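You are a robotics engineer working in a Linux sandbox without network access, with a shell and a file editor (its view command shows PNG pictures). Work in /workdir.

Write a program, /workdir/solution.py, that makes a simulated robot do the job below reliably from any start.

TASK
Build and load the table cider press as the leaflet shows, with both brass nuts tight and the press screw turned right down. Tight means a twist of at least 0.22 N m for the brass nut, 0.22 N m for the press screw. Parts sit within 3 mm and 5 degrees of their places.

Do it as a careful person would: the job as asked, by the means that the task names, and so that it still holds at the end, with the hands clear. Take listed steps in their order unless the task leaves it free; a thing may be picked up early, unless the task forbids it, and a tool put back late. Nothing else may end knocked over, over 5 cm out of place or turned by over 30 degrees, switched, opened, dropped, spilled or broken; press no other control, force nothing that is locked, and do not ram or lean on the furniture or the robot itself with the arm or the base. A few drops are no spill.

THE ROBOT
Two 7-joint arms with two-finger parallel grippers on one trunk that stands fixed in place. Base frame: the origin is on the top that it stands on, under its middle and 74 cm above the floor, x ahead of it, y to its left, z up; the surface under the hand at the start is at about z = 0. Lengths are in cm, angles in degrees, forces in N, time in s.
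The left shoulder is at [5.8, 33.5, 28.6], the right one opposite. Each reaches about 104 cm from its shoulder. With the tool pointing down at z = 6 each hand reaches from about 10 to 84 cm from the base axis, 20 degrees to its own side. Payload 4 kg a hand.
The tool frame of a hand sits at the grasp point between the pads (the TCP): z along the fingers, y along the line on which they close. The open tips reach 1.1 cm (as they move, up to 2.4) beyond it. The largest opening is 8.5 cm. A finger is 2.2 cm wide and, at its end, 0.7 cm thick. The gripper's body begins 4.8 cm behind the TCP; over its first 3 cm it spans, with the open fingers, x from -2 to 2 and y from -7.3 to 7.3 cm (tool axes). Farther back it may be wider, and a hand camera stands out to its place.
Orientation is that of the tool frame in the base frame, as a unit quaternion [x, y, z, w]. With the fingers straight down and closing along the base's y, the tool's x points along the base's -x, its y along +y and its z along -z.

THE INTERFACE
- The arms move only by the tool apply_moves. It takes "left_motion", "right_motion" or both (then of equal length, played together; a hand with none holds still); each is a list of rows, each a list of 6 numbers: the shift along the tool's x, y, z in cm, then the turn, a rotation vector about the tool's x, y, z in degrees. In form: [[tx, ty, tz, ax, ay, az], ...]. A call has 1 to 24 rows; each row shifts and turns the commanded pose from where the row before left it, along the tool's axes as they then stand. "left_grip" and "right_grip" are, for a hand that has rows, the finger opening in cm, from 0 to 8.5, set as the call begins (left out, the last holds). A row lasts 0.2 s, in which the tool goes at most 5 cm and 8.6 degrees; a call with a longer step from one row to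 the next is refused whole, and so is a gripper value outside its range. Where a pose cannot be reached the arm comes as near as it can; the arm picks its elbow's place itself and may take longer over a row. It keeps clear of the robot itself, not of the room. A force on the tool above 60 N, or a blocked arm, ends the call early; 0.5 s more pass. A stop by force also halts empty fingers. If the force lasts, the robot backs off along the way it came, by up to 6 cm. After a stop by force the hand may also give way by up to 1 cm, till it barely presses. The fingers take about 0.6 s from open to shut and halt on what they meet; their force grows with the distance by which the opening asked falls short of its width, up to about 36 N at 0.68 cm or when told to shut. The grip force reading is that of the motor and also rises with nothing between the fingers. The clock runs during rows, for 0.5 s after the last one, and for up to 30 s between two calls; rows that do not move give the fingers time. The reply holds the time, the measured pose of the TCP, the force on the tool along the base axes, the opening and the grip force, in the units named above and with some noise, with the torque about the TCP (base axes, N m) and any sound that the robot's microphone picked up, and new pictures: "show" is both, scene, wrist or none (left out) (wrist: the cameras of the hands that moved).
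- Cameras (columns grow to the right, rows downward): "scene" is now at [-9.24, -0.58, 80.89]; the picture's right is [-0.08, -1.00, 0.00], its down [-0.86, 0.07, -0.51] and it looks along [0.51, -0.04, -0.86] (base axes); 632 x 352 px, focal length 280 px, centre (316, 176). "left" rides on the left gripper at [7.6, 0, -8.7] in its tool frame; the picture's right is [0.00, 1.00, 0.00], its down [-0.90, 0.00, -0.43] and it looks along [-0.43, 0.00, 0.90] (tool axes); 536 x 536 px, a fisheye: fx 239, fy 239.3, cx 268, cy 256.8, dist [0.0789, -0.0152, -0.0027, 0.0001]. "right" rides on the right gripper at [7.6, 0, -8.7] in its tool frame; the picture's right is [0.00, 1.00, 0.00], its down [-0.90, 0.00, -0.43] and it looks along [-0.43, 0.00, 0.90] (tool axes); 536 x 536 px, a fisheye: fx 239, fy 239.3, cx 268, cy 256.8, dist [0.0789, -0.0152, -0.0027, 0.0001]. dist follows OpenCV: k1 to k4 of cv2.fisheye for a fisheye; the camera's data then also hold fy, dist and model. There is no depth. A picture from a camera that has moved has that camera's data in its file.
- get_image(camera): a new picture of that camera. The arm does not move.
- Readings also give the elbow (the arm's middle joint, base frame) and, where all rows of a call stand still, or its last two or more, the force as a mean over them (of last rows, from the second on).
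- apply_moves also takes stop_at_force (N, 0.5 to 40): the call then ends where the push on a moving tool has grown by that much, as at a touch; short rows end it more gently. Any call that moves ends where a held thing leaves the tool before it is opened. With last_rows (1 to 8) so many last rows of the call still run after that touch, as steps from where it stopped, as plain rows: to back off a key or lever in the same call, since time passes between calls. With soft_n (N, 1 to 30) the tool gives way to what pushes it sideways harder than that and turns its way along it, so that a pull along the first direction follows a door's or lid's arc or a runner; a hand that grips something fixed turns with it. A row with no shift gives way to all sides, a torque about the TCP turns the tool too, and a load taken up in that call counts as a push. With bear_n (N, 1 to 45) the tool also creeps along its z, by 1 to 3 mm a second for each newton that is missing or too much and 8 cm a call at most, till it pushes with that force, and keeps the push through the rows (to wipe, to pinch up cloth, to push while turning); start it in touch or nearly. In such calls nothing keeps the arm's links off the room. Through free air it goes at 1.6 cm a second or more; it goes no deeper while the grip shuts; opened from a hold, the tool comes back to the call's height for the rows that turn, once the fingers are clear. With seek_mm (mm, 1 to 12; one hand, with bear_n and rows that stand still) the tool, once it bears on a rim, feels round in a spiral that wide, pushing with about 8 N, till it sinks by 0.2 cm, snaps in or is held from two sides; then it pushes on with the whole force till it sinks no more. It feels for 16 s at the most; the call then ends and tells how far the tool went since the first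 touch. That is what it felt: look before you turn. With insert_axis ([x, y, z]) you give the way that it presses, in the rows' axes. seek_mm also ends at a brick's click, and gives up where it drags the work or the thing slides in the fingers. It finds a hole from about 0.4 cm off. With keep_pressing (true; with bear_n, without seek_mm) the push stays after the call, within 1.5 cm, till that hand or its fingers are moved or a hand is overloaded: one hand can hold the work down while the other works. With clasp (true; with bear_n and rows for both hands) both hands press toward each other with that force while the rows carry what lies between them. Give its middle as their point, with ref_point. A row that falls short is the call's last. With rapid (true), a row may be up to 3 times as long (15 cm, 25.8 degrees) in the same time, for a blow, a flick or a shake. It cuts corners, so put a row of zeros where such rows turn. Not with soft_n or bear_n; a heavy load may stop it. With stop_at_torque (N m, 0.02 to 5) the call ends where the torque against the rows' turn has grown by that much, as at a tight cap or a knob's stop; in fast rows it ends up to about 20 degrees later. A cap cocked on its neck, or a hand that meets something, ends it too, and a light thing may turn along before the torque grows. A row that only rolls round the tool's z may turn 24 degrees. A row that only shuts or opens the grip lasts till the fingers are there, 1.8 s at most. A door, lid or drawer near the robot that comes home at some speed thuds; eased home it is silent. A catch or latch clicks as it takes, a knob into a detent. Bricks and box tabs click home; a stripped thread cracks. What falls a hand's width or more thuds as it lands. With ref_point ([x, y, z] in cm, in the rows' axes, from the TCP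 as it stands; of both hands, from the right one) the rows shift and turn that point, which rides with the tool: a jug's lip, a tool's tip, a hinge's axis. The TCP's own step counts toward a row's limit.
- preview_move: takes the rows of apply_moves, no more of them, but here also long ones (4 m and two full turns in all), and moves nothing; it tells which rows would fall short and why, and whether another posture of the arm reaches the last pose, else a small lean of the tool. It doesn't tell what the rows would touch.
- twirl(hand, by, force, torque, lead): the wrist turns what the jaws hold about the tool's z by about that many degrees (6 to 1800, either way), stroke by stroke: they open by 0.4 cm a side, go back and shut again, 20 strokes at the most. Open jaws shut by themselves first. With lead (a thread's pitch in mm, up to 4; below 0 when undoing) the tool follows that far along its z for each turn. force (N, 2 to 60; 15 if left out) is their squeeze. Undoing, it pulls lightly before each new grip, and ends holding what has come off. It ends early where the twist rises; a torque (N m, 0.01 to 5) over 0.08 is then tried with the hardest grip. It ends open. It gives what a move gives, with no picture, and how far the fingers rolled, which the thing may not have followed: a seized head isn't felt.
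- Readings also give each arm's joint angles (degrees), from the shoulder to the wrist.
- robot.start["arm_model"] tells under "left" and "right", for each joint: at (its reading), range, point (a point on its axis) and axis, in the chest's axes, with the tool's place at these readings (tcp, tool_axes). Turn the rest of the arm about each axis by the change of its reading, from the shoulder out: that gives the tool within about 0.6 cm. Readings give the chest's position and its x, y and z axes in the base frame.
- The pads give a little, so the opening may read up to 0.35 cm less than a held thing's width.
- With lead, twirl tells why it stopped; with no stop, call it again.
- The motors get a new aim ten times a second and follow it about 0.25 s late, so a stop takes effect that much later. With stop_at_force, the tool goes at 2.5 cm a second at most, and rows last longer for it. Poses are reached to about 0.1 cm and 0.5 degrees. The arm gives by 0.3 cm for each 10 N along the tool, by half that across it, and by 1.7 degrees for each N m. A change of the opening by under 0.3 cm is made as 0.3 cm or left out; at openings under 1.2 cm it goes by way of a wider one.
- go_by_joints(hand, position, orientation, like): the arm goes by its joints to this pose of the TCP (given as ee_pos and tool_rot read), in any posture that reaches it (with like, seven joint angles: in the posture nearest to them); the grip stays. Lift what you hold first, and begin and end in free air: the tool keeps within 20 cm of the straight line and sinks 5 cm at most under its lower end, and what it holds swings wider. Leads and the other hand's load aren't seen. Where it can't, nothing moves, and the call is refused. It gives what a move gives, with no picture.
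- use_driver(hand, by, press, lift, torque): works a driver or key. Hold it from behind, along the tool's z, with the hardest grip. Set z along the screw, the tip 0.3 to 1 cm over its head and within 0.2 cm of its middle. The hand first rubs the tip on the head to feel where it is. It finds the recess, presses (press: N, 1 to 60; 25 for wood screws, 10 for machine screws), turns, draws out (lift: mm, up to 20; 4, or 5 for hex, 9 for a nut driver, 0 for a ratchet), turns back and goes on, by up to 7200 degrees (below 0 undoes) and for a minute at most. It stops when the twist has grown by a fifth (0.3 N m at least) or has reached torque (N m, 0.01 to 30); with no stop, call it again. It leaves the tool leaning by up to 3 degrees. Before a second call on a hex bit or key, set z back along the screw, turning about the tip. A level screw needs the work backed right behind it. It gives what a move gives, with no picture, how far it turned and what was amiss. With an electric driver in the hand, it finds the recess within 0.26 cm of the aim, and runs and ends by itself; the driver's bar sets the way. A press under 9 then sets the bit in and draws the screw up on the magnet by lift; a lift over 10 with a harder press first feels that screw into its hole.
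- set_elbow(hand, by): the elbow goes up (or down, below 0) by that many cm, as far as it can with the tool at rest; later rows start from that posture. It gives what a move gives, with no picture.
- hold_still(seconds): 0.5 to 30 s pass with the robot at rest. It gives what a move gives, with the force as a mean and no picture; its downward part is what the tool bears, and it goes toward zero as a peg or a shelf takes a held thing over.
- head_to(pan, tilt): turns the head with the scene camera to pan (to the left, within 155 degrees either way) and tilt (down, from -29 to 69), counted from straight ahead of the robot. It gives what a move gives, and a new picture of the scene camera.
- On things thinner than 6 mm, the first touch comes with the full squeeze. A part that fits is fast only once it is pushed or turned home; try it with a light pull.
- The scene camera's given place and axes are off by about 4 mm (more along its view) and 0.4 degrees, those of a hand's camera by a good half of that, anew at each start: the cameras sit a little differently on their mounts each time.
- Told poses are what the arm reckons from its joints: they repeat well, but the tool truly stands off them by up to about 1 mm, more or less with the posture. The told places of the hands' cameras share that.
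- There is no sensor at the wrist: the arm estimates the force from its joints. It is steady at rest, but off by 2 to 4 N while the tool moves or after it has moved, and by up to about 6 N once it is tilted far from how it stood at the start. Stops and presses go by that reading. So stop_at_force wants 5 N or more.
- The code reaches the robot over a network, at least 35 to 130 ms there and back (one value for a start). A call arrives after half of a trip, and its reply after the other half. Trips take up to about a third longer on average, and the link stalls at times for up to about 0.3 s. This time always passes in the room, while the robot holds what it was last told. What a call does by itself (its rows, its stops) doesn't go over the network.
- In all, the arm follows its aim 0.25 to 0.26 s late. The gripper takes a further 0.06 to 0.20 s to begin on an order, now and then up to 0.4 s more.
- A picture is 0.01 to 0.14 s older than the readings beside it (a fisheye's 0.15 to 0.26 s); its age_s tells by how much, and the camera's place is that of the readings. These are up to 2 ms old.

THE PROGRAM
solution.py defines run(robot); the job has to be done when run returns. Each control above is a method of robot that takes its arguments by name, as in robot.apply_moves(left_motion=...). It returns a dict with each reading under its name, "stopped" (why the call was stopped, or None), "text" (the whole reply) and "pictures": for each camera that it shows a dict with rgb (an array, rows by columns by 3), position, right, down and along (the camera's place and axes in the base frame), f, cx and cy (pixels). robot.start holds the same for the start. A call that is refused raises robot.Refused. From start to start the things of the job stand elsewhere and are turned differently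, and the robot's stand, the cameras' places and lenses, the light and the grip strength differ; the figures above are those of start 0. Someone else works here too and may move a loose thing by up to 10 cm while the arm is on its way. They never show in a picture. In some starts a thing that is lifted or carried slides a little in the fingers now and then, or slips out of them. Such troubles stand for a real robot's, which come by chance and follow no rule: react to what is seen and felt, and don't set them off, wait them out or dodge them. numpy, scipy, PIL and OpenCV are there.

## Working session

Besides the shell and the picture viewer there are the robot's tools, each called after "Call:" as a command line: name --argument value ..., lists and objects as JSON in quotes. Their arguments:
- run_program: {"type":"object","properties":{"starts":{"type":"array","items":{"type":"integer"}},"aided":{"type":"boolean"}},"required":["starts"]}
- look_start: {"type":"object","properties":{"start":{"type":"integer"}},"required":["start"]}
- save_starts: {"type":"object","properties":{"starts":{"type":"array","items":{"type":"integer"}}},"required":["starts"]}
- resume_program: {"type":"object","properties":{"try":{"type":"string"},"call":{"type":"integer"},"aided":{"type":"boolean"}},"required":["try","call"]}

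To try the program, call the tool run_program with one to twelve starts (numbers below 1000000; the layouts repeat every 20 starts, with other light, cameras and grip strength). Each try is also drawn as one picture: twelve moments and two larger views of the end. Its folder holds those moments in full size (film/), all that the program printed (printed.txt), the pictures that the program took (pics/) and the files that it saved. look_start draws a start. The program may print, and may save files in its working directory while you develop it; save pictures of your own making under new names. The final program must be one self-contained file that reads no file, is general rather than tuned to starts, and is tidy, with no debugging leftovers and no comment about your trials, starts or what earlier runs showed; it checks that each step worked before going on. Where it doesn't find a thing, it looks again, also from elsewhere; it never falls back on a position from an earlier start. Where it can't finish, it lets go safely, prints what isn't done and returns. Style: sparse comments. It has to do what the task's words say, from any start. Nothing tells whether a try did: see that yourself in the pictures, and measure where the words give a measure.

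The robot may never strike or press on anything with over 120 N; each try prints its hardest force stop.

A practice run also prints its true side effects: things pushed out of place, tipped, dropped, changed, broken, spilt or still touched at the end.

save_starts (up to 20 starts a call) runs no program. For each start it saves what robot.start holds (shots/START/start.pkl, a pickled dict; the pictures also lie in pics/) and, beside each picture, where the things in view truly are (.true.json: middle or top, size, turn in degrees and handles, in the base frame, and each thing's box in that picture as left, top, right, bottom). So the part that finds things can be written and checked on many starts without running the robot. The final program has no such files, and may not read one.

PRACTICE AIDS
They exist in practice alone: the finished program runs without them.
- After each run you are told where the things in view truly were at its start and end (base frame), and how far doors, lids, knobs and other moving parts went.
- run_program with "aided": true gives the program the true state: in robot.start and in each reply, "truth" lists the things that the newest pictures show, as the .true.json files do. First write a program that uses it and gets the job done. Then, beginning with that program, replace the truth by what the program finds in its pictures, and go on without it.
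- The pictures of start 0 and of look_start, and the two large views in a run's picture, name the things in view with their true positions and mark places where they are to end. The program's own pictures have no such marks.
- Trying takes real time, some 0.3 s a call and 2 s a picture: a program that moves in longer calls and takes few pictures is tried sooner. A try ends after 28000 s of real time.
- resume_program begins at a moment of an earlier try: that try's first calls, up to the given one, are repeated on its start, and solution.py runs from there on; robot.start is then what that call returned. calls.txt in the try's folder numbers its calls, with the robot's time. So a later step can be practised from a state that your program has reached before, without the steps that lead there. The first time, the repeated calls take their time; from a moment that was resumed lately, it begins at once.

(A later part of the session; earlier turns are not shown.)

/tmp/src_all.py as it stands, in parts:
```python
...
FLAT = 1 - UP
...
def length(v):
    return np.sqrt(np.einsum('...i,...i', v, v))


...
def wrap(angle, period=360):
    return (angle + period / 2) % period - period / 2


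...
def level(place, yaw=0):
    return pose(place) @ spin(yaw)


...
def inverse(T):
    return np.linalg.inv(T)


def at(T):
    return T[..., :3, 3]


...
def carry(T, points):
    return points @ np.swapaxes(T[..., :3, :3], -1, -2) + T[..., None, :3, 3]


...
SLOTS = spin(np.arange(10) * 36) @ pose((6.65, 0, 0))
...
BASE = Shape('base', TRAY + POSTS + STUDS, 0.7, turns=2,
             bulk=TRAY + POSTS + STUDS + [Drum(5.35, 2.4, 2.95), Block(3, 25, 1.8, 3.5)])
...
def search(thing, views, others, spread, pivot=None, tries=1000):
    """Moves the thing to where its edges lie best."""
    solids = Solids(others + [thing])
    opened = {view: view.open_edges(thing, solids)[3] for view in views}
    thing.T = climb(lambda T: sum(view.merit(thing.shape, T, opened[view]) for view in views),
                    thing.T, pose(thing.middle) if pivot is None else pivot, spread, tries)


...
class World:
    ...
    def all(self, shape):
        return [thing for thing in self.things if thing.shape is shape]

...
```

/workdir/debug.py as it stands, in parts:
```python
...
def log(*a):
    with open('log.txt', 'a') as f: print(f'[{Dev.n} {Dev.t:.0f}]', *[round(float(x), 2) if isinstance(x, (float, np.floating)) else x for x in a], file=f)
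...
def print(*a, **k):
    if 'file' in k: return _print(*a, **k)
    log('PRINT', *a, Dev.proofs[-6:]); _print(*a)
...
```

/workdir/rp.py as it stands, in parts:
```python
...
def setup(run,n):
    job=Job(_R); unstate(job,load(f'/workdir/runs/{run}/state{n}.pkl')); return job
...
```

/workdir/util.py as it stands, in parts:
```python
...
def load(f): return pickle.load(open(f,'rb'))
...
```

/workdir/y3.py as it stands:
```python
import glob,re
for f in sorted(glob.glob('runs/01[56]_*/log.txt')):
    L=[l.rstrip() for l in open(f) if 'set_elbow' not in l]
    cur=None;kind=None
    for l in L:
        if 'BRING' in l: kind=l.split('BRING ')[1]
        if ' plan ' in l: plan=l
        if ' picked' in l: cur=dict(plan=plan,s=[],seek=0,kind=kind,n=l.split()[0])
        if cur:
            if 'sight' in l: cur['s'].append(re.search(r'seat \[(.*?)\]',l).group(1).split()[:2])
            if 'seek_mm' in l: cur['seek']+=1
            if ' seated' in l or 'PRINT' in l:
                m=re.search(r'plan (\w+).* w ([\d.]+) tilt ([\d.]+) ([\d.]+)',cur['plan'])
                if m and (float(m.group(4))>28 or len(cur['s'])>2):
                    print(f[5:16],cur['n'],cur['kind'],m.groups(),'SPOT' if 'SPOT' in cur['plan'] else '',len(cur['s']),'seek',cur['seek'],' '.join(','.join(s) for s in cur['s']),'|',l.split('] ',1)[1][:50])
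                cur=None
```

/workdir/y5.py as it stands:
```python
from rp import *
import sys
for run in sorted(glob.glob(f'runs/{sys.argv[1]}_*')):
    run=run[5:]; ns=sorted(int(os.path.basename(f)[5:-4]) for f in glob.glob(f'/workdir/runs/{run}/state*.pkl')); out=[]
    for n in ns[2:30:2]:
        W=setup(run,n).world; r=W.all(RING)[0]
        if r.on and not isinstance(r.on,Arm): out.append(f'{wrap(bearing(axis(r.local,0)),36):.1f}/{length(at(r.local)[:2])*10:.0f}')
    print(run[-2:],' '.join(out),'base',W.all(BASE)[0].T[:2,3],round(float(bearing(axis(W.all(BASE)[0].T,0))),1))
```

```bash
cd /workdir; cat > f1.py <<'EOF'
from rp import *
import sys,re
for d in sorted(glob.glob(f'runs/{sys.argv[1]}_*')):
    run=d[5:]
    if not os.path.exists(d+'/final.pkl'): print(run,'no final'); continue
    F=load(d+'/final.pkl'); n=max(int(os.path.basename(f)[5:-4]) for f in glob.glob(d+'/state*.pkl')); W=setup(run,n).world; B=W.all(BASE)[0].T
    beam=[t for t in F if 'beam' in t['name']][0]; k=int(run.split('start')[1])%20
    C=np.array([42.78,-8.08,0])+{1:7.07,10:7.07,19:7.07,18:3.54}.get(k,0)*FLAT; B0=level(C,135); o={}
    for t in F:
        p=carry(inverse(B0),np.array([t['centre']]))[0]; nm=t['name'].split()[-1]
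        if nm=='stave': e=length((p-at(SLOTS))*FLAT).min()
        elif nm in('washer','nut'): e=length((p-[11*np.sign(p[0]),0,0])*FLAT)
        else: e=length(p*FLAT)
        o.setdefault(nm,[]).append((e,p[2],t.get('tilt')))
    print(run[-2:],'base est',(at(B)-C)[:2],' '.join(f"{k}:{len(v)} {max(x[0] for x in v)*10:.1f}" +(f" z{[float(round(x[1],1)) for x in v]}" if k in('nut','screw') else '')+(f" tilt{max(x[2] or 0 for x in v)}" if 1<max(x[2] or 0 for x in v)<170 else '') for k,v in sorted(o.items())))
    L=open(d+'/log.txt').read().split('\n')
    print('      ',[re.search(r'tight \[(.*?)\]',l).group(1).split()[2] for l in L if '] tight ' in l])
EOF
OMP_NUM_THREADS=1 python3 f1.py 020; grep -h twirl runs/020_start71/log.txt | cut -c1-420
```

```text
71 base est [-0.08 -0.04] bag:1 2.3 beam:1 0.3 hoop:1 1.2 plate:1 0.8 ring:1 0.8 stave:10 2.4 washer:2 1.5
       ['19.21', '19.21', '14.1']
72 base est [-0.06 -0.11] beam:1 1.2 hoop:1 1.2 nut:1 1.0 z[20.1] plate:1 2.3 ring:1 0.3 stave:10 1.2 washer:2 1.0
       ['19.19', '19.21', '14.05']
73 base est [-0.05 -0.19] bag:1 2.8 beam:1 1.2 hoop:1 0.3 plate:1 1.4 ring:1 2.2 stave:10 2.5 washer:1 1.5
       ['19.23', '19.19', '14.16']
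74 base est [-0.04 -0.13] beam:1 1.2 hoop:1 0.8 nut:2 1.5 z[20.1, 20.1] plate:1 1.2 ring:1 1.4 stave:10 1.7 washer:2 1.4
       ['19.21', '19.21', '14.11']
75 base est [ 0.  -0.2] bag:1 2.3 beam:1 1.2 hoop:1 1.7 plate:1 1.2 ring:1 2.5 stave:10 3.2 washer:1 2.5
       ['19.33', '19.26', '14.18']
78 base est [-0.02 -0.  ] bag:1 1.0 beam:1 0.6 hoop:1 1.0 plate:1 0.6 ring:1 0.4 stave:10 1.9 washer:2 0.7
       ['19.25', '19.22', '14.13']
79 base est [-0.08  0.12] beam:1 1.0 hoop:1 1.2 nut:2 0.7 z[20.1, 20.1] plate:1 0.5 ring:1 1.5 stave:10 2.1 washer:2 1.0
       ['19.21', '19.24', '14.08']
80 base est [ 0.11 -0.02] bag:1 1.2 beam:1 1.2 hoop:1 1.2 plate:1 1.7 ring:1 0.8 stave:10 1.6 washer:1 0.6
       ['19.17', '19.15', '14.05']
84 base est [ 0.07 -0.13] beam:1 0.3 hoop:1 1.4 nut:1 1.0 z[20.1] plate:1 1.7 ring:1 1.7 stave:10 2.7 washer:2 1.5
       ['19.21', '19.21', '14.11']
86 base est [-0.07 -0.04] beam:1 0.8 hoop:1 0.3 nut:1 0.7 z[20.1] plate:1 0.3 ring:1 0.3 stave:10 1.2 washer:2 1.0
       ['19.23', '19.26', '14.17']
87 base est [-0.19 -0.16] bag:1 0.8 beam:1 1.8 hoop:1 3.0 plate:1 2.2 ring:1 2.3 stave:10 3.7 washer:2 2.0
       ['19.2', '19.17', '14.12']
89 base est [-0.13  0.  ] bag:1 0.3 beam:1 1.2 hoop:1 0.8 nut:2 0.7 z[20.1, 20.1] plate:1 2.2 ring:1 1.2 stave:10 1.9 washer:2 0.7
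       ['19.19', '19.2', '14.07']
[418 824]    call twirl {'by': 720, 'lead': 1.25, 'torque': 0.4} [34.96 -0.44 22.47] F [-0.7, -0.8, 1.2] T [0.06, -0.1, -0.15] o 4.47 j7 -163.0  ['fingers rolled: 720.0', 'strokes: 5']
[419 887]    call twirl {'by': 720, 'lead': 1.25, 'torque': 0.4} [35.   -0.35 22.13] F [-0.6, 0.7, 0.9] T [-0.17, -0.22, -0.01] o 4.47 j7 -163.1  ['fingers rolled: 720.0', 'strokes: 5']
[420 949]    call twirl {'by': 720, 'lead': 1.25, 'torque': 0.4} [34.94 -0.37 21.83] F [-1.2, -0.3, 0.9] T [-0.12, -0.16, -0.03] o 4.43 j7 -161.7  ['fingers rolled: 720.0', 'strokes: 5']
[421 970]    call twirl {'by': 720, 'lead': 1.25, 'torque': 0.4} [34.99 -0.41 21.78] F [0.1, -0.6, -0.4] T [0.03, 0.07, -0.12] o 4.43 j7 -19.1 the twist at the wrist rose to the torque asked for ['fingers rolled: 14.0', 'strokes: 2']
[422 982]    call twirl {'by': 720, 'lead': 1.25, 'torque': 0.4} [34.99 -0.41 21.78] F [-1.1, -1.9, 0.7] T [0.34, -0.33, -0.08] o 4.43 j7 -21.3 the twist at the wrist rose to the torque asked for ['fingers rolled: 1.0', 'strokes: 2']
[436 1061]    call twirl {'by': 720, 'lead': 1.25, 'torque': 0.4} [ 50.53 -15.92  22.33] F [-1.0, 0.0, 0.2] T [-0.25, -0.27, -0.14] o 4.43 j7 -164.9  ['fingers rolled: 720.0', 'strokes: 5']
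[437 1121]    call twirl {'by': 720, 'lead': 1.25, 'torque': 0.4} [ 50.52 -15.95  22.07] F [-1.2, 0.1, -0.1] T [-0.03, -0.25, -0.03] o 4.43 j7 -164.0  ['fingers rolled: 720.0', 'strokes: 5']
[438 1180]    call twirl {'by': 720, 'lead': 1.25, 'torque': 0.4} [ 50.61 -15.93  21.81] F [-1.7, -0.9, 0.3] T [0.07, -0.27, 0.04] o 4.43 j7 -164.1  ['fingers rolled: 720.0', 'strokes: 5']
[439 1201]    call twirl {'by': 720, 'lead': 1.25, 'torque': 0.4} [ 50.62 -15.94  21.78] F [-0.9, 0.5, 0.7] T [-0.13, -0.24, 0.09] o 4.43 j7 -24.0 the twist at the wrist rose to the torque asked for ['fingers rolled: 11.0', 'strokes: 2']
[440 1213]    call twirl {'by': 720, 'lead': 1.25, 'torque': 0.4} [ 50.63 -15.97  21.77] F [-1.7, -0.1, -0.6] T [-0.05, -0.3, 0.08] o 4.43 j7 -29.0 the twist at the wrist rose to the torque asked for ['fingers rolled: 1.0', 'strokes: 2']
[476 1340]    call twirl {'by': 720, 'lead': 1.7, 'torque': 0.4} [42.75 -8.14 24.58] F [-1.1, -1.1, -0.3] T [0.05, -0.27, -0.15] o 6.99 j7 -175.3  ['fingers rolled: 720.0', 'strokes: 5']
[477 1401]    call twirl {'by': 720, 'lead': 1.7, 'torque': 0.4} [42.73 -8.14 24.24] F [-1.9, 0.2, 1.7] T [-0.1, -0.43, -0.03] o 6.99 j7 -172.9  ['fingers rolled: 720.0', 'strokes: 5']
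[478 1469]    call twirl {'by': 720, 'lead': 1.7, 'torque': 0.4} [42.78 -8.11 23.85] F [-2.2, -0.5, 0.7] T [0.08, -0.44, -0.02] o 6.99 j7 -115.1 the twist at the wrist rose to the torque asked for ['fingers rolled: 684.0', 'strokes: 6']
[479 1481]    call twirl {'by': 720, 'lead': 1.7, 'torque': 0.4} [42.79 -8.09 23.89] F [-0.6, -0.3, 0.7] T [-0.11, -0.19, 0.0] o 6.95 j7 -120.9 the twist at the wrist rose to the torque asked for ['fingers rolled: 1.0', 'strokes: 2']
```

View /workdir/runs/020_start89/film.png

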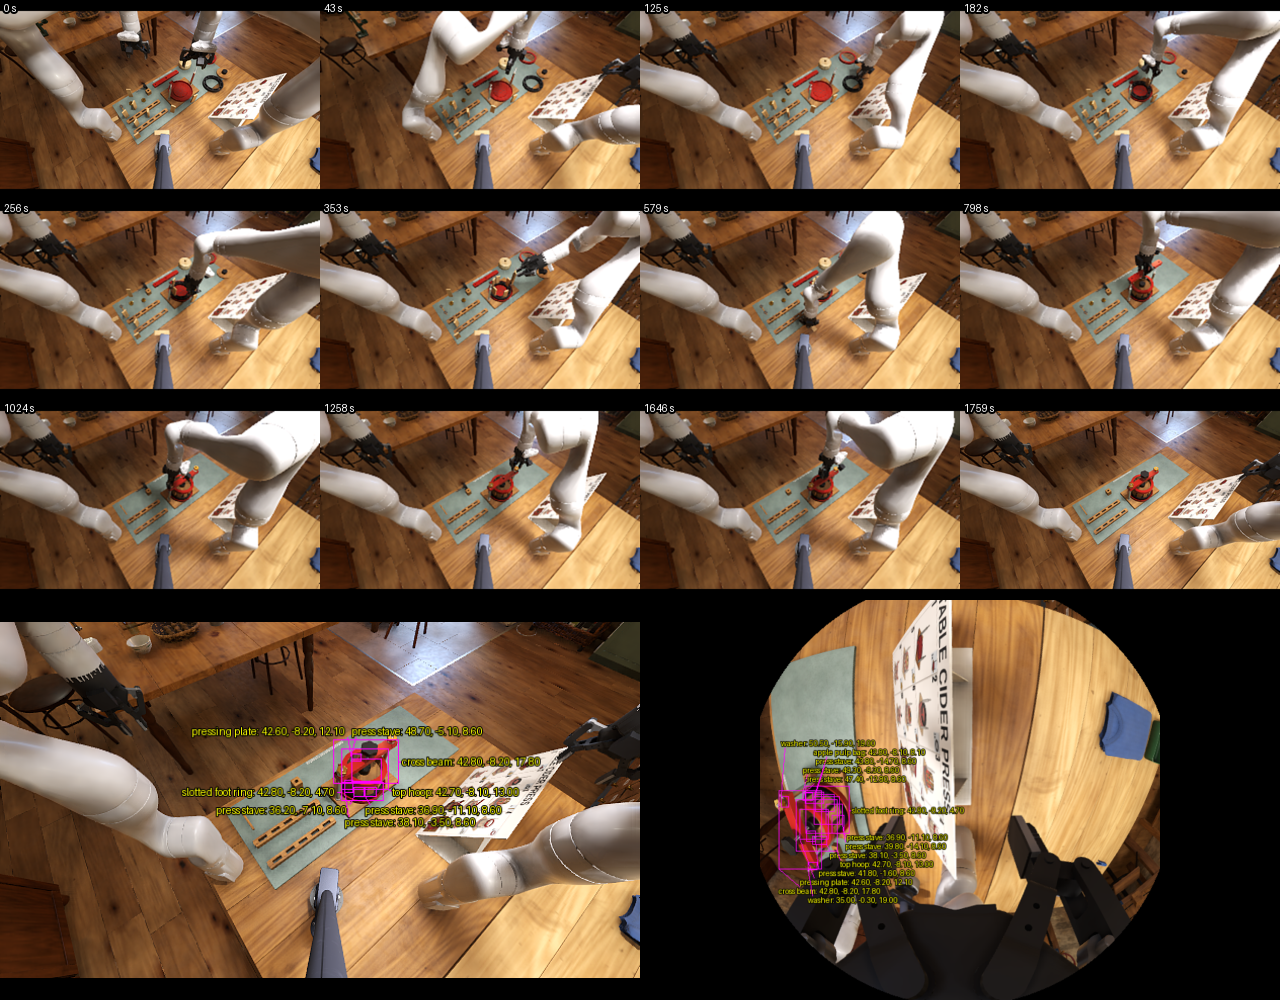

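```bash
cd /workdir; sed -i 's/42.78,-8.08,0/42.76,-8.14,0/' f1.py; OMP_NUM_THREADS=1 python3 f1.py 020 | grep base; for k in 89 86; do echo == $k; grep -n -B7 -A9 "PRINT" runs/020_start$k/log.txt | cut -c1-250; done
```

```text
71 base est [-0.06  0.02] bag:1 1.7 beam:1 0.6 hoop:1 0.7 plate:1 0.7 ring:1 0.7 stave:10 1.8 washer:2 1.0
72 base est [-0.04 -0.05] beam:1 0.7 hoop:1 0.7 nut:1 0.4 z[20.1] plate:1 1.7 ring:1 0.6 stave:10 1.8 washer:2 0.6
73 base est [-0.03 -0.13] bag:1 2.3 beam:1 0.7 hoop:1 0.6 plate:1 0.8 ring:1 1.6 stave:10 2.2 washer:1 1.0
74 base est [-0.02 -0.07] beam:1 0.7 hoop:1 0.7 nut:2 0.9 z[20.1, 20.1] plate:1 0.7 ring:1 0.8 stave:10 1.3 washer:2 0.9
75 base est [ 0.02 -0.14] bag:1 1.7 beam:1 0.7 hoop:1 1.5 plate:1 0.7 ring:1 2.1 stave:10 2.7 washer:1 1.9
78 base est [0.   0.06] bag:1 1.0 beam:1 0.0 hoop:1 1.0 plate:1 0.0 ring:1 1.0 stave:10 2.2 washer:2 0.8
79 base est [-0.06  0.18] beam:1 0.4 hoop:1 1.7 nut:2 0.5 z[20.1, 20.1] plate:1 1.0 ring:1 1.5 stave:10 2.2 washer:2 0.5
80 base est [0.13 0.04] bag:1 1.5 beam:1 1.5 hoop:1 1.5 plate:1 1.5 ring:1 1.5 stave:10 1.9 washer:1 0.6
84 base est [ 0.09 -0.07] beam:1 0.6 hoop:1 0.8 nut:1 0.4 z[20.1] plate:1 1.5 ring:1 1.5 stave:10 2.7 washer:2 1.6
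86 base est [-0.05  0.02] beam:1 0.7 hoop:1 0.6 nut:1 0.4 z[20.1] plate:1 0.6 ring:1 0.6 stave:10 1.7 washer:2 0.4
87 base est [-0.17 -0.1 ] bag:1 0.7 beam:1 1.6 hoop:1 2.7 plate:1 1.7 ring:1 1.7 stave:10 3.2 washer:2 1.4
89 base est [-0.11  0.06] bag:1 0.6 beam:1 0.7 hoop:1 0.7 nut:2 0.6 z[20.1, 20.1] plate:1 1.7 ring:1 0.7 stave:10 1.2 washer:2 0.6
== 89
136-[240 482]  sight hold [ 0.  0. -0.] [ 0.  0. -0.] seat [ 0.   -0.04 -0.  ] [0.34, 0.4, 0.3, 0.3, 0.3, 0.69] err [ 0.14 -0.04 -0.02] lean 0.1/0
137-[243 487]  release at [ 0.07  0.02 -0.02] F [-1.6, 0.7, 5.1]
138-[246 491]  seated [ 0.01 -0.03 -0.  ] [('stave', 0.71)] err [-0.01 -0.14 -0.  ] lean 0.3/0
139-[246 491] BRING stave
140-[246 491]  plan
141-[246 491] FREE stave
142-[249 526]    call set_elbow {'by': 20} [6.8  6.77 7.81] F [-1.0, -1.5, 2.5] T [0.0, -0.12, -0.22] o 0.0 j7 -41.2  ['right hand out of reach, approached as far as the arm can: row 1']
143:[253 536] PRINT Trying again: no way to take the stave where it was [('stave', 0.71)]
144-[255 542]    call set_elbow {'by': 20} [13.12  3.38 22.27] F [0.1, -2.5, 1.7] T [0.11, 0.08, 0.01] o 0.0 j7 62.6  ['right hand out of reach, approached as far as the arm can: row 1']
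145-[262 552] REVIEW (array([12.06,  0.13]), 22) missing [] top hoop [ 84.5 -32.    2.2] 0.83 ; pulp bag [ 71.7 -10.7   5.2] 0.66 ; pressing plate [ 67.1 -44.3   3.1] 0.67 ; beam [54.7  4.   2.2] 0.72 ; brass nut [32.  18.4  2.1] 0.69 ; brass nut [28
146-[262 552] BRING stave
147-[262 552]  plan
148-[262 552] FREE stave
149:[267 581] PRINT Trying again: no way to take the stave where it was [('stave', 0.09), ('stave', 0.08), ('stave', 0.07), ('stave', 0.06), ('stave', 0.67), ('stave', 0.47)]
150-[276 597] REVIEW (array([14.8 , -3.08]), 22) missing [] top hoop [ 84.5 -32.    2.2] 0.83 ; pulp bag [ 71.7 -10.7   5.2] 0.66 ; pressing plate [ 67.1 -44.3   3.1] 0.67 ; beam [54.7  4.   2.2] 0.72 ; brass nut [32.  18.4  2.1] 0.69 ; brass nut [28
151-[276 597] BRING stave
152-[276 597]  plan right 7.84 [16.25 -3.28  1.24] w 3 tilt 36.0 48.83 to [ 63.24 -25.8    6.2 ] SPOT
153-[278 604]  confirm [0.15 0.14 0.15] [('stave', 0.61), ('stave', 0.81)] err [0.1  0.25 0.18] lean 82.3/99
154-[278 604]  plan right 7.14 [16.4  -3.15  1.38] w 3 tilt 36.0 46.33 to [ 63.24 -25.8    6.2 ] SPOT
155-[280 607]  confirm [-0.12 -0.15 -0.19] [('stave', 0.7), ('stave', 0.9)] err [-0.01  0.1  -0.  ] lean 81.3/99
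156-[284 614]  picked 3.0
157-[287 624]    call set_elbow {'by': 20} [ 63.24 -24.62  10.57] F [-1.5, -1.6, 1.9] T [0.17, -0.03, -0.04] o 3.0 j7 -120.6  ['right hand out of reach, approached as far as the arm can: row 1']
158-[288 625]  sight hold [-0. -0.  0.] [0. 0. 0.] seat [0. 0. 0.] [0.61, 0.77, 0.48, 0.52, 0.38, 0.51, 0.29, 0.1, 0.09, 0.49, 0.12, 0.11, 0.12, 0.11, 0.14, 0.03, 0.03, 0.14, 0.16, 0.04, 0.0] err [0.01 0.04 0.08] lean 0.4/180
== 86
213-[394 754]  seated [-0.    0.01  0.  ] [('s nut', 0.81)] 
214-[394 754] BRING brass nut
215-[401 768]    call set_elbow {'by': 20} [20.12 25.46 31.33] F [-1.1, 0.0, -0.2] T [-0.08, 0.01, 0.1] o 4.79 j7 65.0  ['right hand out of reach, approached as far as the arm can: row 1']
216-[428 812]    call set_elbow {'by': 20} [20.04 -0.02 21.27] F [-1.0, -0.1, 0.3] T [-0.11, -0.21, 0.08] o 4.79 j7 74.0  ['right hand out of reach, approached as far as the arm can: row 1']
217-[433 825]    call set_elbow {'by': 20} [19.79 45.68 21.32] F [-0.8, -0.5, 0.7] T [0.19, -0.14, -0.02] o 2.69 j7 55.5  ['left hand out of reach, approached as far as the arm can: row 1']
218-[437 833]  track base [ 42.72  -8.11   1.2   -0.     0.   134.49] moved [-0.01 -0.06  0.  ] score 0.4 base [ 42.72  -8.11   1.2   -0.     0.   134.49]
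219-[437 833] REVIEW (array([48, -2]), 58) missing ['brass nut'] press screw [34.5 12.   3. ] 0.49 74;
220:[437 833] PRINT Trying again: a brass nut is not to be found [('s nut', 0.29), ('s nut', 0.09), ('s nut', 0.12), ('s nut', 0.22), ('s nut', 0.07), ('s nut', 0.29)]
221-[437 833] BRING brass nut
222-[474 924] REVIEW (array([48, -2]), 58) missing [] press screw [34.4 12.   3.1] 0.49 74; brass nut [42.6 26.3  1.5] 0.48 ;
223-[474 924]  plan left 5.32 [42.59 26.35  1.49] w 2.93 tilt 45.0 45.0 to [ 50.39 -16.03  20.77] 
224-[477 947]    call set_elbow {'by': 20} [38.25 22.74 17.56] F [-1.6, 0.5, 0.2] T [0.08, -0.18, 0.16] o 2.69 j7 -13.5  ['left hand out of reach, approached as far as the arm can: row 1']
225-[478 948]  confirm [ 0.04  0.15 -0.  ] [('s nut', 0.47)] 
226-[478 948]  plan left 4.3 [42.63 26.5   1.49] w 2.93 tilt 45.0 45.0 to [ 50.39 -16.03  20.77] 
227-[480 951]  confirm [ 0.07 -0.12  0.03] [('s nut', 0.37), ('s nut', 0.51)] 
228:[480 951] PRINT Trying again: no room for the fingers at the brass nut [('s nut', 0.37), ('s nut', 0.51)]
229-[480 951] BRING brass nut
230-[480 951]  plan left 11.81 [42.7  26.39  1.51] w 2.93 tilt 42.98 53.76 to [ 50.39 -16.03  20.77] 
231-[482 955]    call set_elbow {'by': 20} [40.22 20.76 15.64] F [-0.6, 0.8, -1.1] T [-0.06, -0.05, 0.11] o 4.76 j7 -42.6  ['left hand out of reach, approached as far as the arm can: row 1']
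232-[483 956]  confirm [ 0.03 -0.03 -0.  ] [('s nut', 0.59), ('s nut', 0.6), ('s nut', 0.46)] 
233-[483 956]  plan left 5.7 [42.73 26.36  1.51] w 2.93 tilt 42.98 53.73 to [ 50.39 -16.03  20.77] 
234-[485 959]  confirm [ 0.02 -0.01 -0.03] [('s nut', 0.61), ('s nut', 0.63), ('s nut', 0.36)] 
235-[489 966]  picked 2.97
236-[491 973]    call set_elbow {'by': 20} [ 48.43 -16.81  26.89] F [0.5, -0.3, -2.1] T [0.2, -0.03, -0.14] o 2.97 j7 -100.7  ['left hand out of reach, approached as far as the arm can: row 1']
237-[492 974]  sight hold [-0. -0.  0.] [-0. -0. -0.] seat [-0.14 -0.08 -0.  ] [0.12, 0.14, 0.09, 0.12, 0.12, 0.15, 0.14, 0.12, 0.09, 0.13, 0.1, 0.08, 0.08, 0.13, 0.08, 0.05, 0.03, 0.11, 0.05, 0.03, 0.03, 0.41, 0.37, None] 
--
269-[551 1496]  confirm [0.12 0.06 0.11] [('screw', 0.57), ('screw', 0.62)] 
270-[551 1496]  plan right 15.74 [34.53 12.03  3.17] w 1 tilt 0.69 14.68 to [ 70.63 -12.61   3.16] SPOT
271-[553 1500]  confirm [ 0.02  0.02 -0.07] [('screw', 0.62), ('screw', 0.67)] 
272-[557 1506]  picked 1.12
273-[559 1513]  sight hold [0. 0. 0.] [ 0.  0. -0.] seat [0. 0. 0.] [0.68, 0.52, 0.39, 0.19, 0.09] 
274-[562 1516]  sight hold [-0.  0.  0.] [-0.  0. -0.] seat [0. 0. 0.] [0.69, 0.55, 0.41, 0.31, 0.16] 
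275-[565 1520]  release at [0.03 0.06 0.09] F [-2.8, -0.2, 2.4]
276:[572 1530] PRINT Trying again: the press screw is not in its place [('screw', 0.11), ('screw', 0.27), ('screw', 0.52)]
277-[572 1530] BRING press screw
278-[572 1530]  plan right 4.66 [ 69.88 -12.92   3.06] w 5.56 tilt 24.32 49.18 to [42.84 -8.05 19.64] 
279-[574 1535]  confirm [ 0.01 -0.04  0.  ] [('screw', 0.57), ('screw', 0.57)] 
280-[574 1535]  plan right 4.22 [ 69.89 -12.95   3.07] w 5.56 tilt 24.32 49.29 to [42.84 -8.05 19.64] 
281-[576 1538]  confirm [ 0.01  0.05 -0.01] [('screw', 0.58), ('screw', 0.59)] 
282-[580 1546]  picked 5.49
283-[582 1551]  sight hold [-0.  0.  0.] [ 0.  0. -0.] seat [-0.18 -0.09  0.  ] [0.54, 0.6, 0.26, 0.17, 0.2, 0.44, 0.25, 0.27, 0.15, 0.58, 0.42, 0.21, 0.28, 0.48, 0.48, 0.53, 0.42, 0.73] 
284-[585 1555]  sight hold [-0. -0.  0.] [ 0. -0. -0.] seat [-0.08 -0.02  0.  ] [0.46, 0.54, 0.18, 0.21, 0.19, 0.48, 0.19, 0.24, 0.14, 0.55, 0.33, 0.2, 0.31, 0.49, 0.48, 0.53, 0.35, 0.69] 
285-[588 1562]    call apply_moves {'stop_at_force': 6.5} [41.76 -8.14 24.49] F [-2.2, -2.8, -1.2] T [0.27, -0.5, 0.29] o 5.49 j7 49.2 stopped in row 18 (right hand): the force on the tool changed by as mu []
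```

```bash
cd /workdir; cat > f2.py <<'EOF'
from rp import *
import sys,re
for d in sorted(glob.glob(f'runs/{sys.argv[1]}_*')):
    k=int(d.split('start')[1])%20; C=np.array([42.76,-8.14,0])+{1:7.07,10:7.07,19:7.07,18:3.54}.get(k,0)*FLAT
    print(d[-2:]); fs=sorted(glob.glob(d+'/pics/*.true.json'),key=lambda f:int(os.path.basename(f).split('_')[0]))
    S={}
    for f in fs:
        T=json.load(open(f)); T=T['things'] if isinstance(T,dict) else T
        for t in T:
            for nm,z in ('ring',4.7),('hoop',13),('bag',8.1),('plate',12.1),('beam',17.8):
                if nm in t['name'] and abs(t['centre'][2]-z)<.35 and length((t['centre']-C)*FLAT)<1:
                    e=((np.array(t['centre'])-C)[:2]*10).round(1).tolist()+([wrap(t['yaw']-135,36) if 'yaw' in t else wrap(t.get('turn',0)-135,36)] if nm=='ring' else [])
                    L=S.setdefault(nm,[])
                    if not L or L[-1][1]!=e: L.append((int(os.path.basename(f).split('_')[0]),e))
    for nm,L in S.items(): print('   ',nm,' '.join(f'{n}:{e}' for n,e in L))
EOF
OMP_NUM_THREADS=1 python3 f2.py 020; head -c 600 runs/020_start71/pics/000_scene.true.json
```

```text
71
72
73
74
75
78
79
80
84
86
87
89head: cannot open 'runs/020_start71/pics/000_scene.true.json' for reading: No such file or directory
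```

```bash
cd /workdir; ls runs/020_start71/pics | head -8; OMP_NUM_THREADS=1 python3 y5.py 020; for k in 71 73 75 79 84 87; do echo $k; grep -A14 "BRING foot" runs/020_start$k/log.txt | grep "sight\|seated\|release" | cut -c1-200; done; python3 -c "
import pickle; print(pickle.load(open('runs/020_start87/final.pkl','rb'))[:2])"
```

```text
000_left.json
000_left.png
000_right.json
000_right.png
000_scene.json
000_scene.png
006_right.json
006_right.png
71 0.3/1 0.3/0 0.4/1 0.5/1 0.8/1 0.9/1 0.9/1 0.7/1 0.7/1 0.7/0 0.8/1 0.8/1 0.8/1 0.8/1 base [42.71 -8.17] 135.2
72 0.2/1 0.3/1 0.4/1 0.4/1 0.3/1 0.4/1 0.2/1 0.4/1 0.4/1 0.3/1 0.1/1 0.1/1 0.1/1 0.1/1 base [42.67 -8.15] 135.4
73 -0.4/1 -0.3/1 -0.5/1 -0.4/1 -0.4/1 -0.5/1 -0.5/1 -0.3/1 -0.4/1 -0.3/0 -0.3/0 -0.3/0 -0.3/0 -0.3/0 base [42.65 -8.23] 135.7
74 0.0/1 0.0/1 -0.0/2 -0.1/2 -0.1/2 -0.2/2 -0.1/2 -0.2/1 0.2/1 0.0/1 0.0/1 0.0/1 0.0/1 0.0/1 base [42.69 -8.08] 135.0
75 0.1/1 0.4/1 0.4/2 0.5/2 0.7/1 0.7/1 0.7/1 1.3/1 1.1/1 1.0/1 1.0/1 1.0/1 1.0/1 1.0/1 base [42.72 -8.22] 135.5
78 -0.2/1 -0.2/1 -0.3/1 -0.4/1 -0.5/1 -0.5/1 -0.3/1 -0.1/1 0.0/1 -0.3/1 -0.1/1 -0.1/1 -0.5/1 -0.5/1 base [46.38 -4.52] 135.0
79 0.3/0 0.3/1 0.6/1 0.3/1 0.3/1 0.3/1 0.3/1 -0.1/1 -0.0/1 -0.1/3 0.0/4 0.0/4 -0.0/1 -0.0/1 base [49.86 -1.09] 134.6
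80 0.0/0 -0.0/1 0.1/0 0.1/1 -0.0/1 -0.1/1 -0.2/1 -0.2/1 -0.3/2 -0.2/2 -0.1/2 -0.1/2 -0.1/2 -0.1/2 base [42.89 -8.12] 134.8
84 -0.5/0 -0.5/0 0.4/1 0.3/1 0.3/1 0.4/1 0.4/1 0.5/2 0.5/1 0.4/1 0.6/1 0.6/1 0.6/1 base [42.81 -8.18] 135.3
86 -0.1/0 0.0/1 -0.2/1 -0.2/2 -0.3/1 -0.3/1 -0.4/2 -0.6/1 -0.3/1 0.1/1 0.1/2 0.1/2 0.1/2 0.1/2 base [42.8  -8.08] 134.4
87 -0.3/0 -0.2/0 -0.5/1 -0.3/1 -0.5/1 -0.6/1 -0.9/2 -0.9/1 -0.8/1 -0.6/2 -0.6/2 -0.6/2 -1.2/1 -1.2/1 base [42.67 -8.14] 134.9
89 0.1/0 0.1/1 0.2/0 -0.0/0 -0.2/0 -0.3/0 -0.3/0 -0.2/0 -0.3/0 -0.5/3 -0.5/3 -0.5/3 -0.3/0 -0.3/0 base [42.7  -8.06] 135.0
71
[51 128]  sight hold [0.17 0.09 0.54] [0.09 0.07 0.01] seat [0.04 0.04 0.  ] [0.89, 0.83, 0.22, 0.18, 0.24, 0.9, 0.69] err [ 0.    0.04 -0.03] lean 0.4/0
[54 132]  sight hold [-0.22 -0.02 -0.15] [-0.   -0.   -0.05] seat [ 0.01 -0.02  0.  ] [0.88, 0.76, 0.24, 0.22, 0.16, 0.88, 0.65] err [ 0.07 -0.03  0.02] lean 0.2/0
[57 136]  release at [ 0.01 -0.06  0.58] F [-4.0, -1.4, 3.4]
[60 140]  seated [ 0.04 -0.06  0.  ] [(' ring', 0.85)] err [ 0.04 -0.06 -0.03] lean 0.0/0
73
[52 137]  sight hold [ 0.16 -0.02 -1.  ] [-0.16  0.07 -0.05] seat [ 0.05 -0.    0.  ] [0.84, 0.64, 0.23, 0.18, 0.18, 0.9, 0.72] err [ 0.05 -0.09 -0.01] lean 0.4/0
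[55 141]  sight hold [-0.08  0.03  0.01] [-0.02  0.03 -0.  ] seat [-0.   -0.01  0.  ] [0.9, 0.83, 0.2, 0.23, 0.14, 0.89, 0.67] err [ 0.05 -0.04  0.01] lean 0.2/0
[58 146]  release at [0.07 0.05 0.59] F [-1.1, -2.2, 0.5]
[61 149]  seated [0.03 0.05 0.  ] [(' ring', 0.88)] err [ 0.03 -0.07 -0.03] lean 0.0/0
75
[46 120]  sight hold [-0.06 -0.15 -0.7 ] [-0.11  0.06  0.02] seat [ 0.03  0.02 -0.  ] [0.87, 0.69, 0.22, 0.16, 0.15, 0.86, 0.6] err [ 0.1  -0.11  0.02] lean 0.1/0
[49 124]  sight hold [-0.07  0.05  0.21] [-0.    0.05 -0.  ] seat [ 0.02 -0.01  0.  ] [0.89, 0.68, 0.2, 0.19, 0.16, 0.88, 0.59] err [ 0.09 -0.1  -0.01] lean 0.4/1
[52 128]  release at [0.07 0.04 0.51] F [2.7, 0.0, -1.4]
[55 131]  seated [-0.1  -0.06  0.  ] [(' ring', 0.84)] err [ 0.05 -0.17 -0.03] lean 0.0/0
79
[46 124]  sight hold [-0.62 -0.02 -0.35] [-0.07  0.07  0.12] seat [ 0.19 -0.2   0.  ] [0.89, 0.7, 0.65, 0.2, 0.17, 0.9, 0.68] err [ 0.06 -0.06  0.  ] lean 0.9/1
[49 128]  sight hold [-0.33 -0.01 -0.05] [-0.02 -0.   -0.02] seat [-0.03 -0.01  0.  ] [0.9, 0.76, 0.25, 0.2, 0.16, 0.91, 0.62] err [ 0.07 -0.07 -0.01] lean 0.2/0
[52 132]  release at [0.03 0.02 0.46] F [0.4, -1.7, -0.2]
[55 135]  seated [-0.04  0.03  0.  ] [(' ring', 0.89)] err [ 0.07 -0.05 -0.03] lean 0.0/0
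84
[69 173]  sight hold [-0.45  0.42 -0.42] [ 0.04  0.06 -0.07] seat [ 0.06 -0.06  0.  ] [0.89, 0.31, 0.17, 0.16, 0.1, 0.88, 0.62] err [-0.01 -0.09  0.04] lean 0.4/0
[72 177]  sight hold [ 0.22 -0.17 -0.14] [ 0.01 -0.03 -0.  ] seat [-0.   -0.05  0.  ] [0.91, 0.76, 0.2, 0.21, 0.14, 0.91, 0.54] err [-0.02 -0.06  0.07] lean 0.3/1
[75 181]  release at [-0.01 -0.03  0.23] F [-0.9, -1.4, -3.1]
[78 185]  seated [-0.01 -0.03  0.  ] [(' ring', 0.88)] err [-0.01 -0.05 -0.03] lean 0.0/0
87
[51 129]  sight hold [ 0.16  0.01 -0.46] [-0.04  0.04 -0.06] seat [ 0.12 -0.05  0.  ] [0.86, 0.71, 0.22, 0.21, 0.13, 0.85, 0.69] err [-0.02 -0.06  0.02] lean 0.5/0
[54 133]  sight hold [-0.25  0.07 -0.12] [ 0.06 -0.01 -0.  ] seat [-0.01  0.03 -0.  ] [0.88, 0.76, 0.23, 0.18, 0.15, 0.88, 0.69] err [ 0.   -0.05  0.04] lean 0.2/0
[57 137]  release at [0.03 0.08 0.65] F [1.1, 0.7, -2.4]
[60 141]  seated [-0.04  0.02  0.  ] [(' ring', 0.81)] err [-0.11  0.01 -0.03] lean 0.0/0
[{'name': 'slotted foot ring', 'centre': [42.7, -8.3, 4.7], 'size': [15.3, 16.1, 2.2], 'yaw': 170.0, 'tilt': 0, 'foot_top_z': [3.6, 5.8]}, {'name': 'press stave', 'centre': [43.6, -14.8, 8.6], 'size': [0.9, 3.0, 10.0], 'yaw': 99.0, 'tilt': 0, 'foot_top_z': [3.6, 13.6]}]
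```

```bash
cd /workdir; sed -i 's/01\[56\]_/020_/' y3.py; python3 y3.py | cut -c1-250; grep -h "leant\|heard\|stops" runs/020_*/log.txt | cut -c1-60,150-330 | head -30
```

```text
020_start71 [455 press screw ('right', '5.56', '32.65', '47.87')  2 seek 0 -0.11,-0.04 -0.03,0.02 |  seated [ 0.14  0.07 -0.  ] [('screw', 0.66)]
020_start72 [167 stave ('right', '0.92', '0.0', '0.0')  3 seek 0 0.01,0.01 -0.01,-0.01 -0.01,0.01 |  seated [-0.05 -0.01  0.  ] [('stave', 0.72)] err 
020_start73 [90 stave ('right', '3', '0.0', '0.0')  3 seek 0 -0.01,0.03 -0.02,-0.03 0.02,-0. |  seated [0.04 0.01 0.  ] [('stave', 0.41)] err [-0
020_start73 [175 stave ('right', '0.92', '0.0', '0.0')  3 seek 0 -0.02,-0.07 -0.02,-0.03 0.02,0.01 |  seated [ 0.02 -0.08  0.  ] [('stave', 0.8)] err [
020_start73 [508 press screw ('right', '5.56', '27.97', '49.49')  2 seek 0 -0.13,-0.13 -0.05,-0.05 |  seated [0.05 0.04 0.  ] [('screw', 0.77)]
020_start74 [321 stave ('right', '3', '36.0', '54.0') SPOT 1 seek 0 0.,0. | PRINT Trying again: the stave has shifted in the f
020_start74 [347 stave ('right', '3', '24.03', '44.78') SPOT 2 seek 0 0.,0. 0.,0. |  seated [ 0.04  0.01 -0.  ] [('stave', 0.92)] err 
020_start75 [63 stave ('right', '3', '0.0', '0.0')  3 seek 1 0.01,0.07 0.01,-0.01 0.05,0.06 |  seated [0.   0.05 0.  ] [('stave', 0.45)] err [ 0
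020_start75 [228 stave ('right', '0.92', '12.0', '12.0')  3 seek 1 -0.13,0.01 -0.05,-0.02 0.02,-0.01 |  seated [-0.01  0.02  0.  ] [('stave', 0.76)] err 
020_start75 [466 press screw ('right', '5.56', '38.36', '28.89')  2 seek 0 -0.02,-0.09 0.01,-0.04 |  seated [0.02 0.14 0.  ] [('screw', 0.46)]
020_start78 [152 stave ('right', '0.92', '0.0', '0.0')  3 seek 0 -0.02,0.01 0.,-0.04 -0.02,0. |  seated [ 0.01 -0.05  0.  ] [('stave', 0.69)] err 
020_start78 [301 stave ('right', '3', '36.0', '53.34') SPOT 2 seek 0 0.,0. 0.,0. |  seated [ 0.09 -0.   -0.  ] [('stave', 0.52)] err 
020_start78 [559 press screw ('right', '5.56', '24.0', '50.24')  2 seek 0 -0.05,-0.1 -0.,-0.01 |  seated [0.07 0.04 0.  ] [('screw', 0.21), ('screw
020_start79 [103 stave ('right', '0.92', '0.32', '0.05')  3 seek 1 -0.02,-0.06 -0.02,-0.03 0.06,-0.01 |  seated [ 0.06 -0.04  0.  ] [('stave', 0.69)] err 
020_start79 [264 stave ('left', '3', '36.0', '54.88')  2 seek 0 0.05,0.15 -0.01,0.02 |  seated [-0.03 -0.05  0.  ] [('stave', 0.76)] err 
020_start79 [325 stave ('right', '3', '45.0', '44.84')  2 seek 0 0.1,-0.35 0.07,-0.09 |  seated [-0.03 -0.07  0.  ] [('stave', 0.63)] err 
020_start79 [482 brass nut ('left', '2.93', '12.0', '12.0')  3 seek 1 0.02,0.05 -0.04,0.04 0.,-0.04 |  seated [ 0.1  -0.03  0.  ] [('s nut', 0.72)]
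020_start79 [550 press screw ('left', '5.56', '45.21', '44.64')  3 seek 0 0.03,0.03 -0.02,-0.02 -0.01,-0.01 |  seated [-0.15  0.08  0.  ] [('screw', 0.79)]
020_start80 [223 stave ('left', '0.92', '24.0', '24.0')  3 seek 0 0.03,-0.01 0.,0.02 -0.,0. |  seated [0.01 0.02 0.  ] [('stave', 0.83)] err [-0
020_start84 [86 stave ('right', '3', '0.0', '0.0')  3 seek 2 0.02,0.06 -0.05,0.01 0.01,0.01 |  seated [ 0.03 -0.08  0.  ] [('stave', 0.7)] err [
020_start84 [138 stave ('left', '3', '36.0', '54.0')  2 seek 0 -0.08,-0.04 -0.02,0.04 |  seated [-0.03 -0.01 -0.  ] [('stave', 0.78)] err 
020_start84 [213 stave ('left', '0.92', '0.0', '0.0')  3 seek 0 -0.01,0.03 0.01,-0.02 0.,0. |  seated [-0.04 -0.01 -0.  ] [('stave', 0.43)] err 
020_start84 [241 stave ('left', '0.92', '0.0', '0.0')  3 seek 1 -0.05,-0. -0.02,0. -0.01,0.01 |  seated [ 0.01 -0.04  0.  ] [('stave', 0.85)] err 
020_start84 [292 stave ('right', '0.92', '12.0', '12.0')  3 seek 1 0.01,0. 0.02,-0.02 -0.02,-0.04 |  seated [ 0.06  0.1  -0.  ] [('stave', 0.4)] err [
020_start84 [486 brass nut ('left', '2.93', '45.0', '45.0')  3 seek 1 -0.21,-0.12 -0.2,-0.12 0.01,-0.01 |  seated [-0.02 -0.04  0.  ] [('s nut', 0.71)]
020_start84 [551 press screw ('right', '5.56', '24.65', '49.18')  2 seek 0 -0.09,0.01 -0.03,-0.01 |  seated [0.13 0.03 0.  ] [('screw', 0.3)]
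020_start86 [244 stave ('left', '0.92', '36.0', '36.0')  2 seek 0 -0.15,0.06 0.02,0.02 |  seated [0.12 0.05 0.  ] [('stave', 0.63)] err [-0
020_start86 [489 brass nut ('left', '2.93', '42.98', '53.73')  3 seek 1 -0.14,-0.08 -0.06,-0.09 -0.05,-0.04 |  seated [0.14 0.1  0.  ] [('s nut', 0.82)]
020_start86 [580 press screw ('right', '5.56', '24.32', '49.29')  2 seek 0 -0.18,-0.09 -0.08,-0.02 |  seated [ 0.11 -0.04  0.  ] [('screw', 0.48)]
020_start87 [228 stave ('left', '0.92', '45.0', '45.0')  2 seek 0 -0.08,0.09 -0.03,0.03 |  seated [-0.04  0.02  0.  ] [('stave', 0.73)] err 
020_start87 [289 stave ('right', '3', '45.0', '44.63') SPOT 2 seek 0 0.,0. 0.,0. |  seated [ 0.12 -0.18 -0.01] [('stave', 0.67)] err 
020_start87 [328 top hoop ('right', '1.76', '24.01', '31.21')  2 seek 0 -0.07,-0.03 0.01,0.01 |  seated [-0.15 -0.02  0.  ] [(' hoop', 0.84)] err 
020_start89 [168 stave ('right', '3', '45.02', '48.37')  2 seek 0 0.01,-0.02 0.01,-0.03 |  seated [-0.03 -0.06 -0.  ] [('stave', 0.63)] err 
020_start89 [284 stave ('right', '3', '36.0', '46.33') SPOT 2 seek 0 0.,0. 0.,0. |  seated [ 0.07  0.09 -0.  ] [('stave', 0.84)] err 
020_start89 [403 washer ('right', '2.6', '0.0', '0.0')  3 seek 0 -0.03,0.05 -0.01,-0.01 0.02,0.02 |  seated [-0.01 -0.02  0.  ] [('asher', 0.82)] err 
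020_start89 [526 press screw ('left', '1', '38.61', '43.8') SPOT 2 seek 0 0.,0. 0.,0. |  seated [ 0.13 -0.05  0.  ] [('screw', 0.32)]
020_start89 [546 press screw ('right', '5.56', '24.01', '50.32')  2 seek 0 -0.02,-0.04 -0.04,-0.01 |  seated [0.14 0.04 0.  ] [('screw', 0.36)]
[261 488]    call apply_moves {} [ 46.72 -18.88  25.08] F [0 thing left the tool; the comm ['heard: thud']
[357 721]    call apply_moves {'stop_at_force': 6.5} [ 58.04(right hand): the force on the tool changed by as muc ['the right upper arm leant on something, up to 9 N']
[358 722]    call apply_moves {'right_grip': 4.8} [ 58.04 -3arm leant on something, up to 5 N']
```

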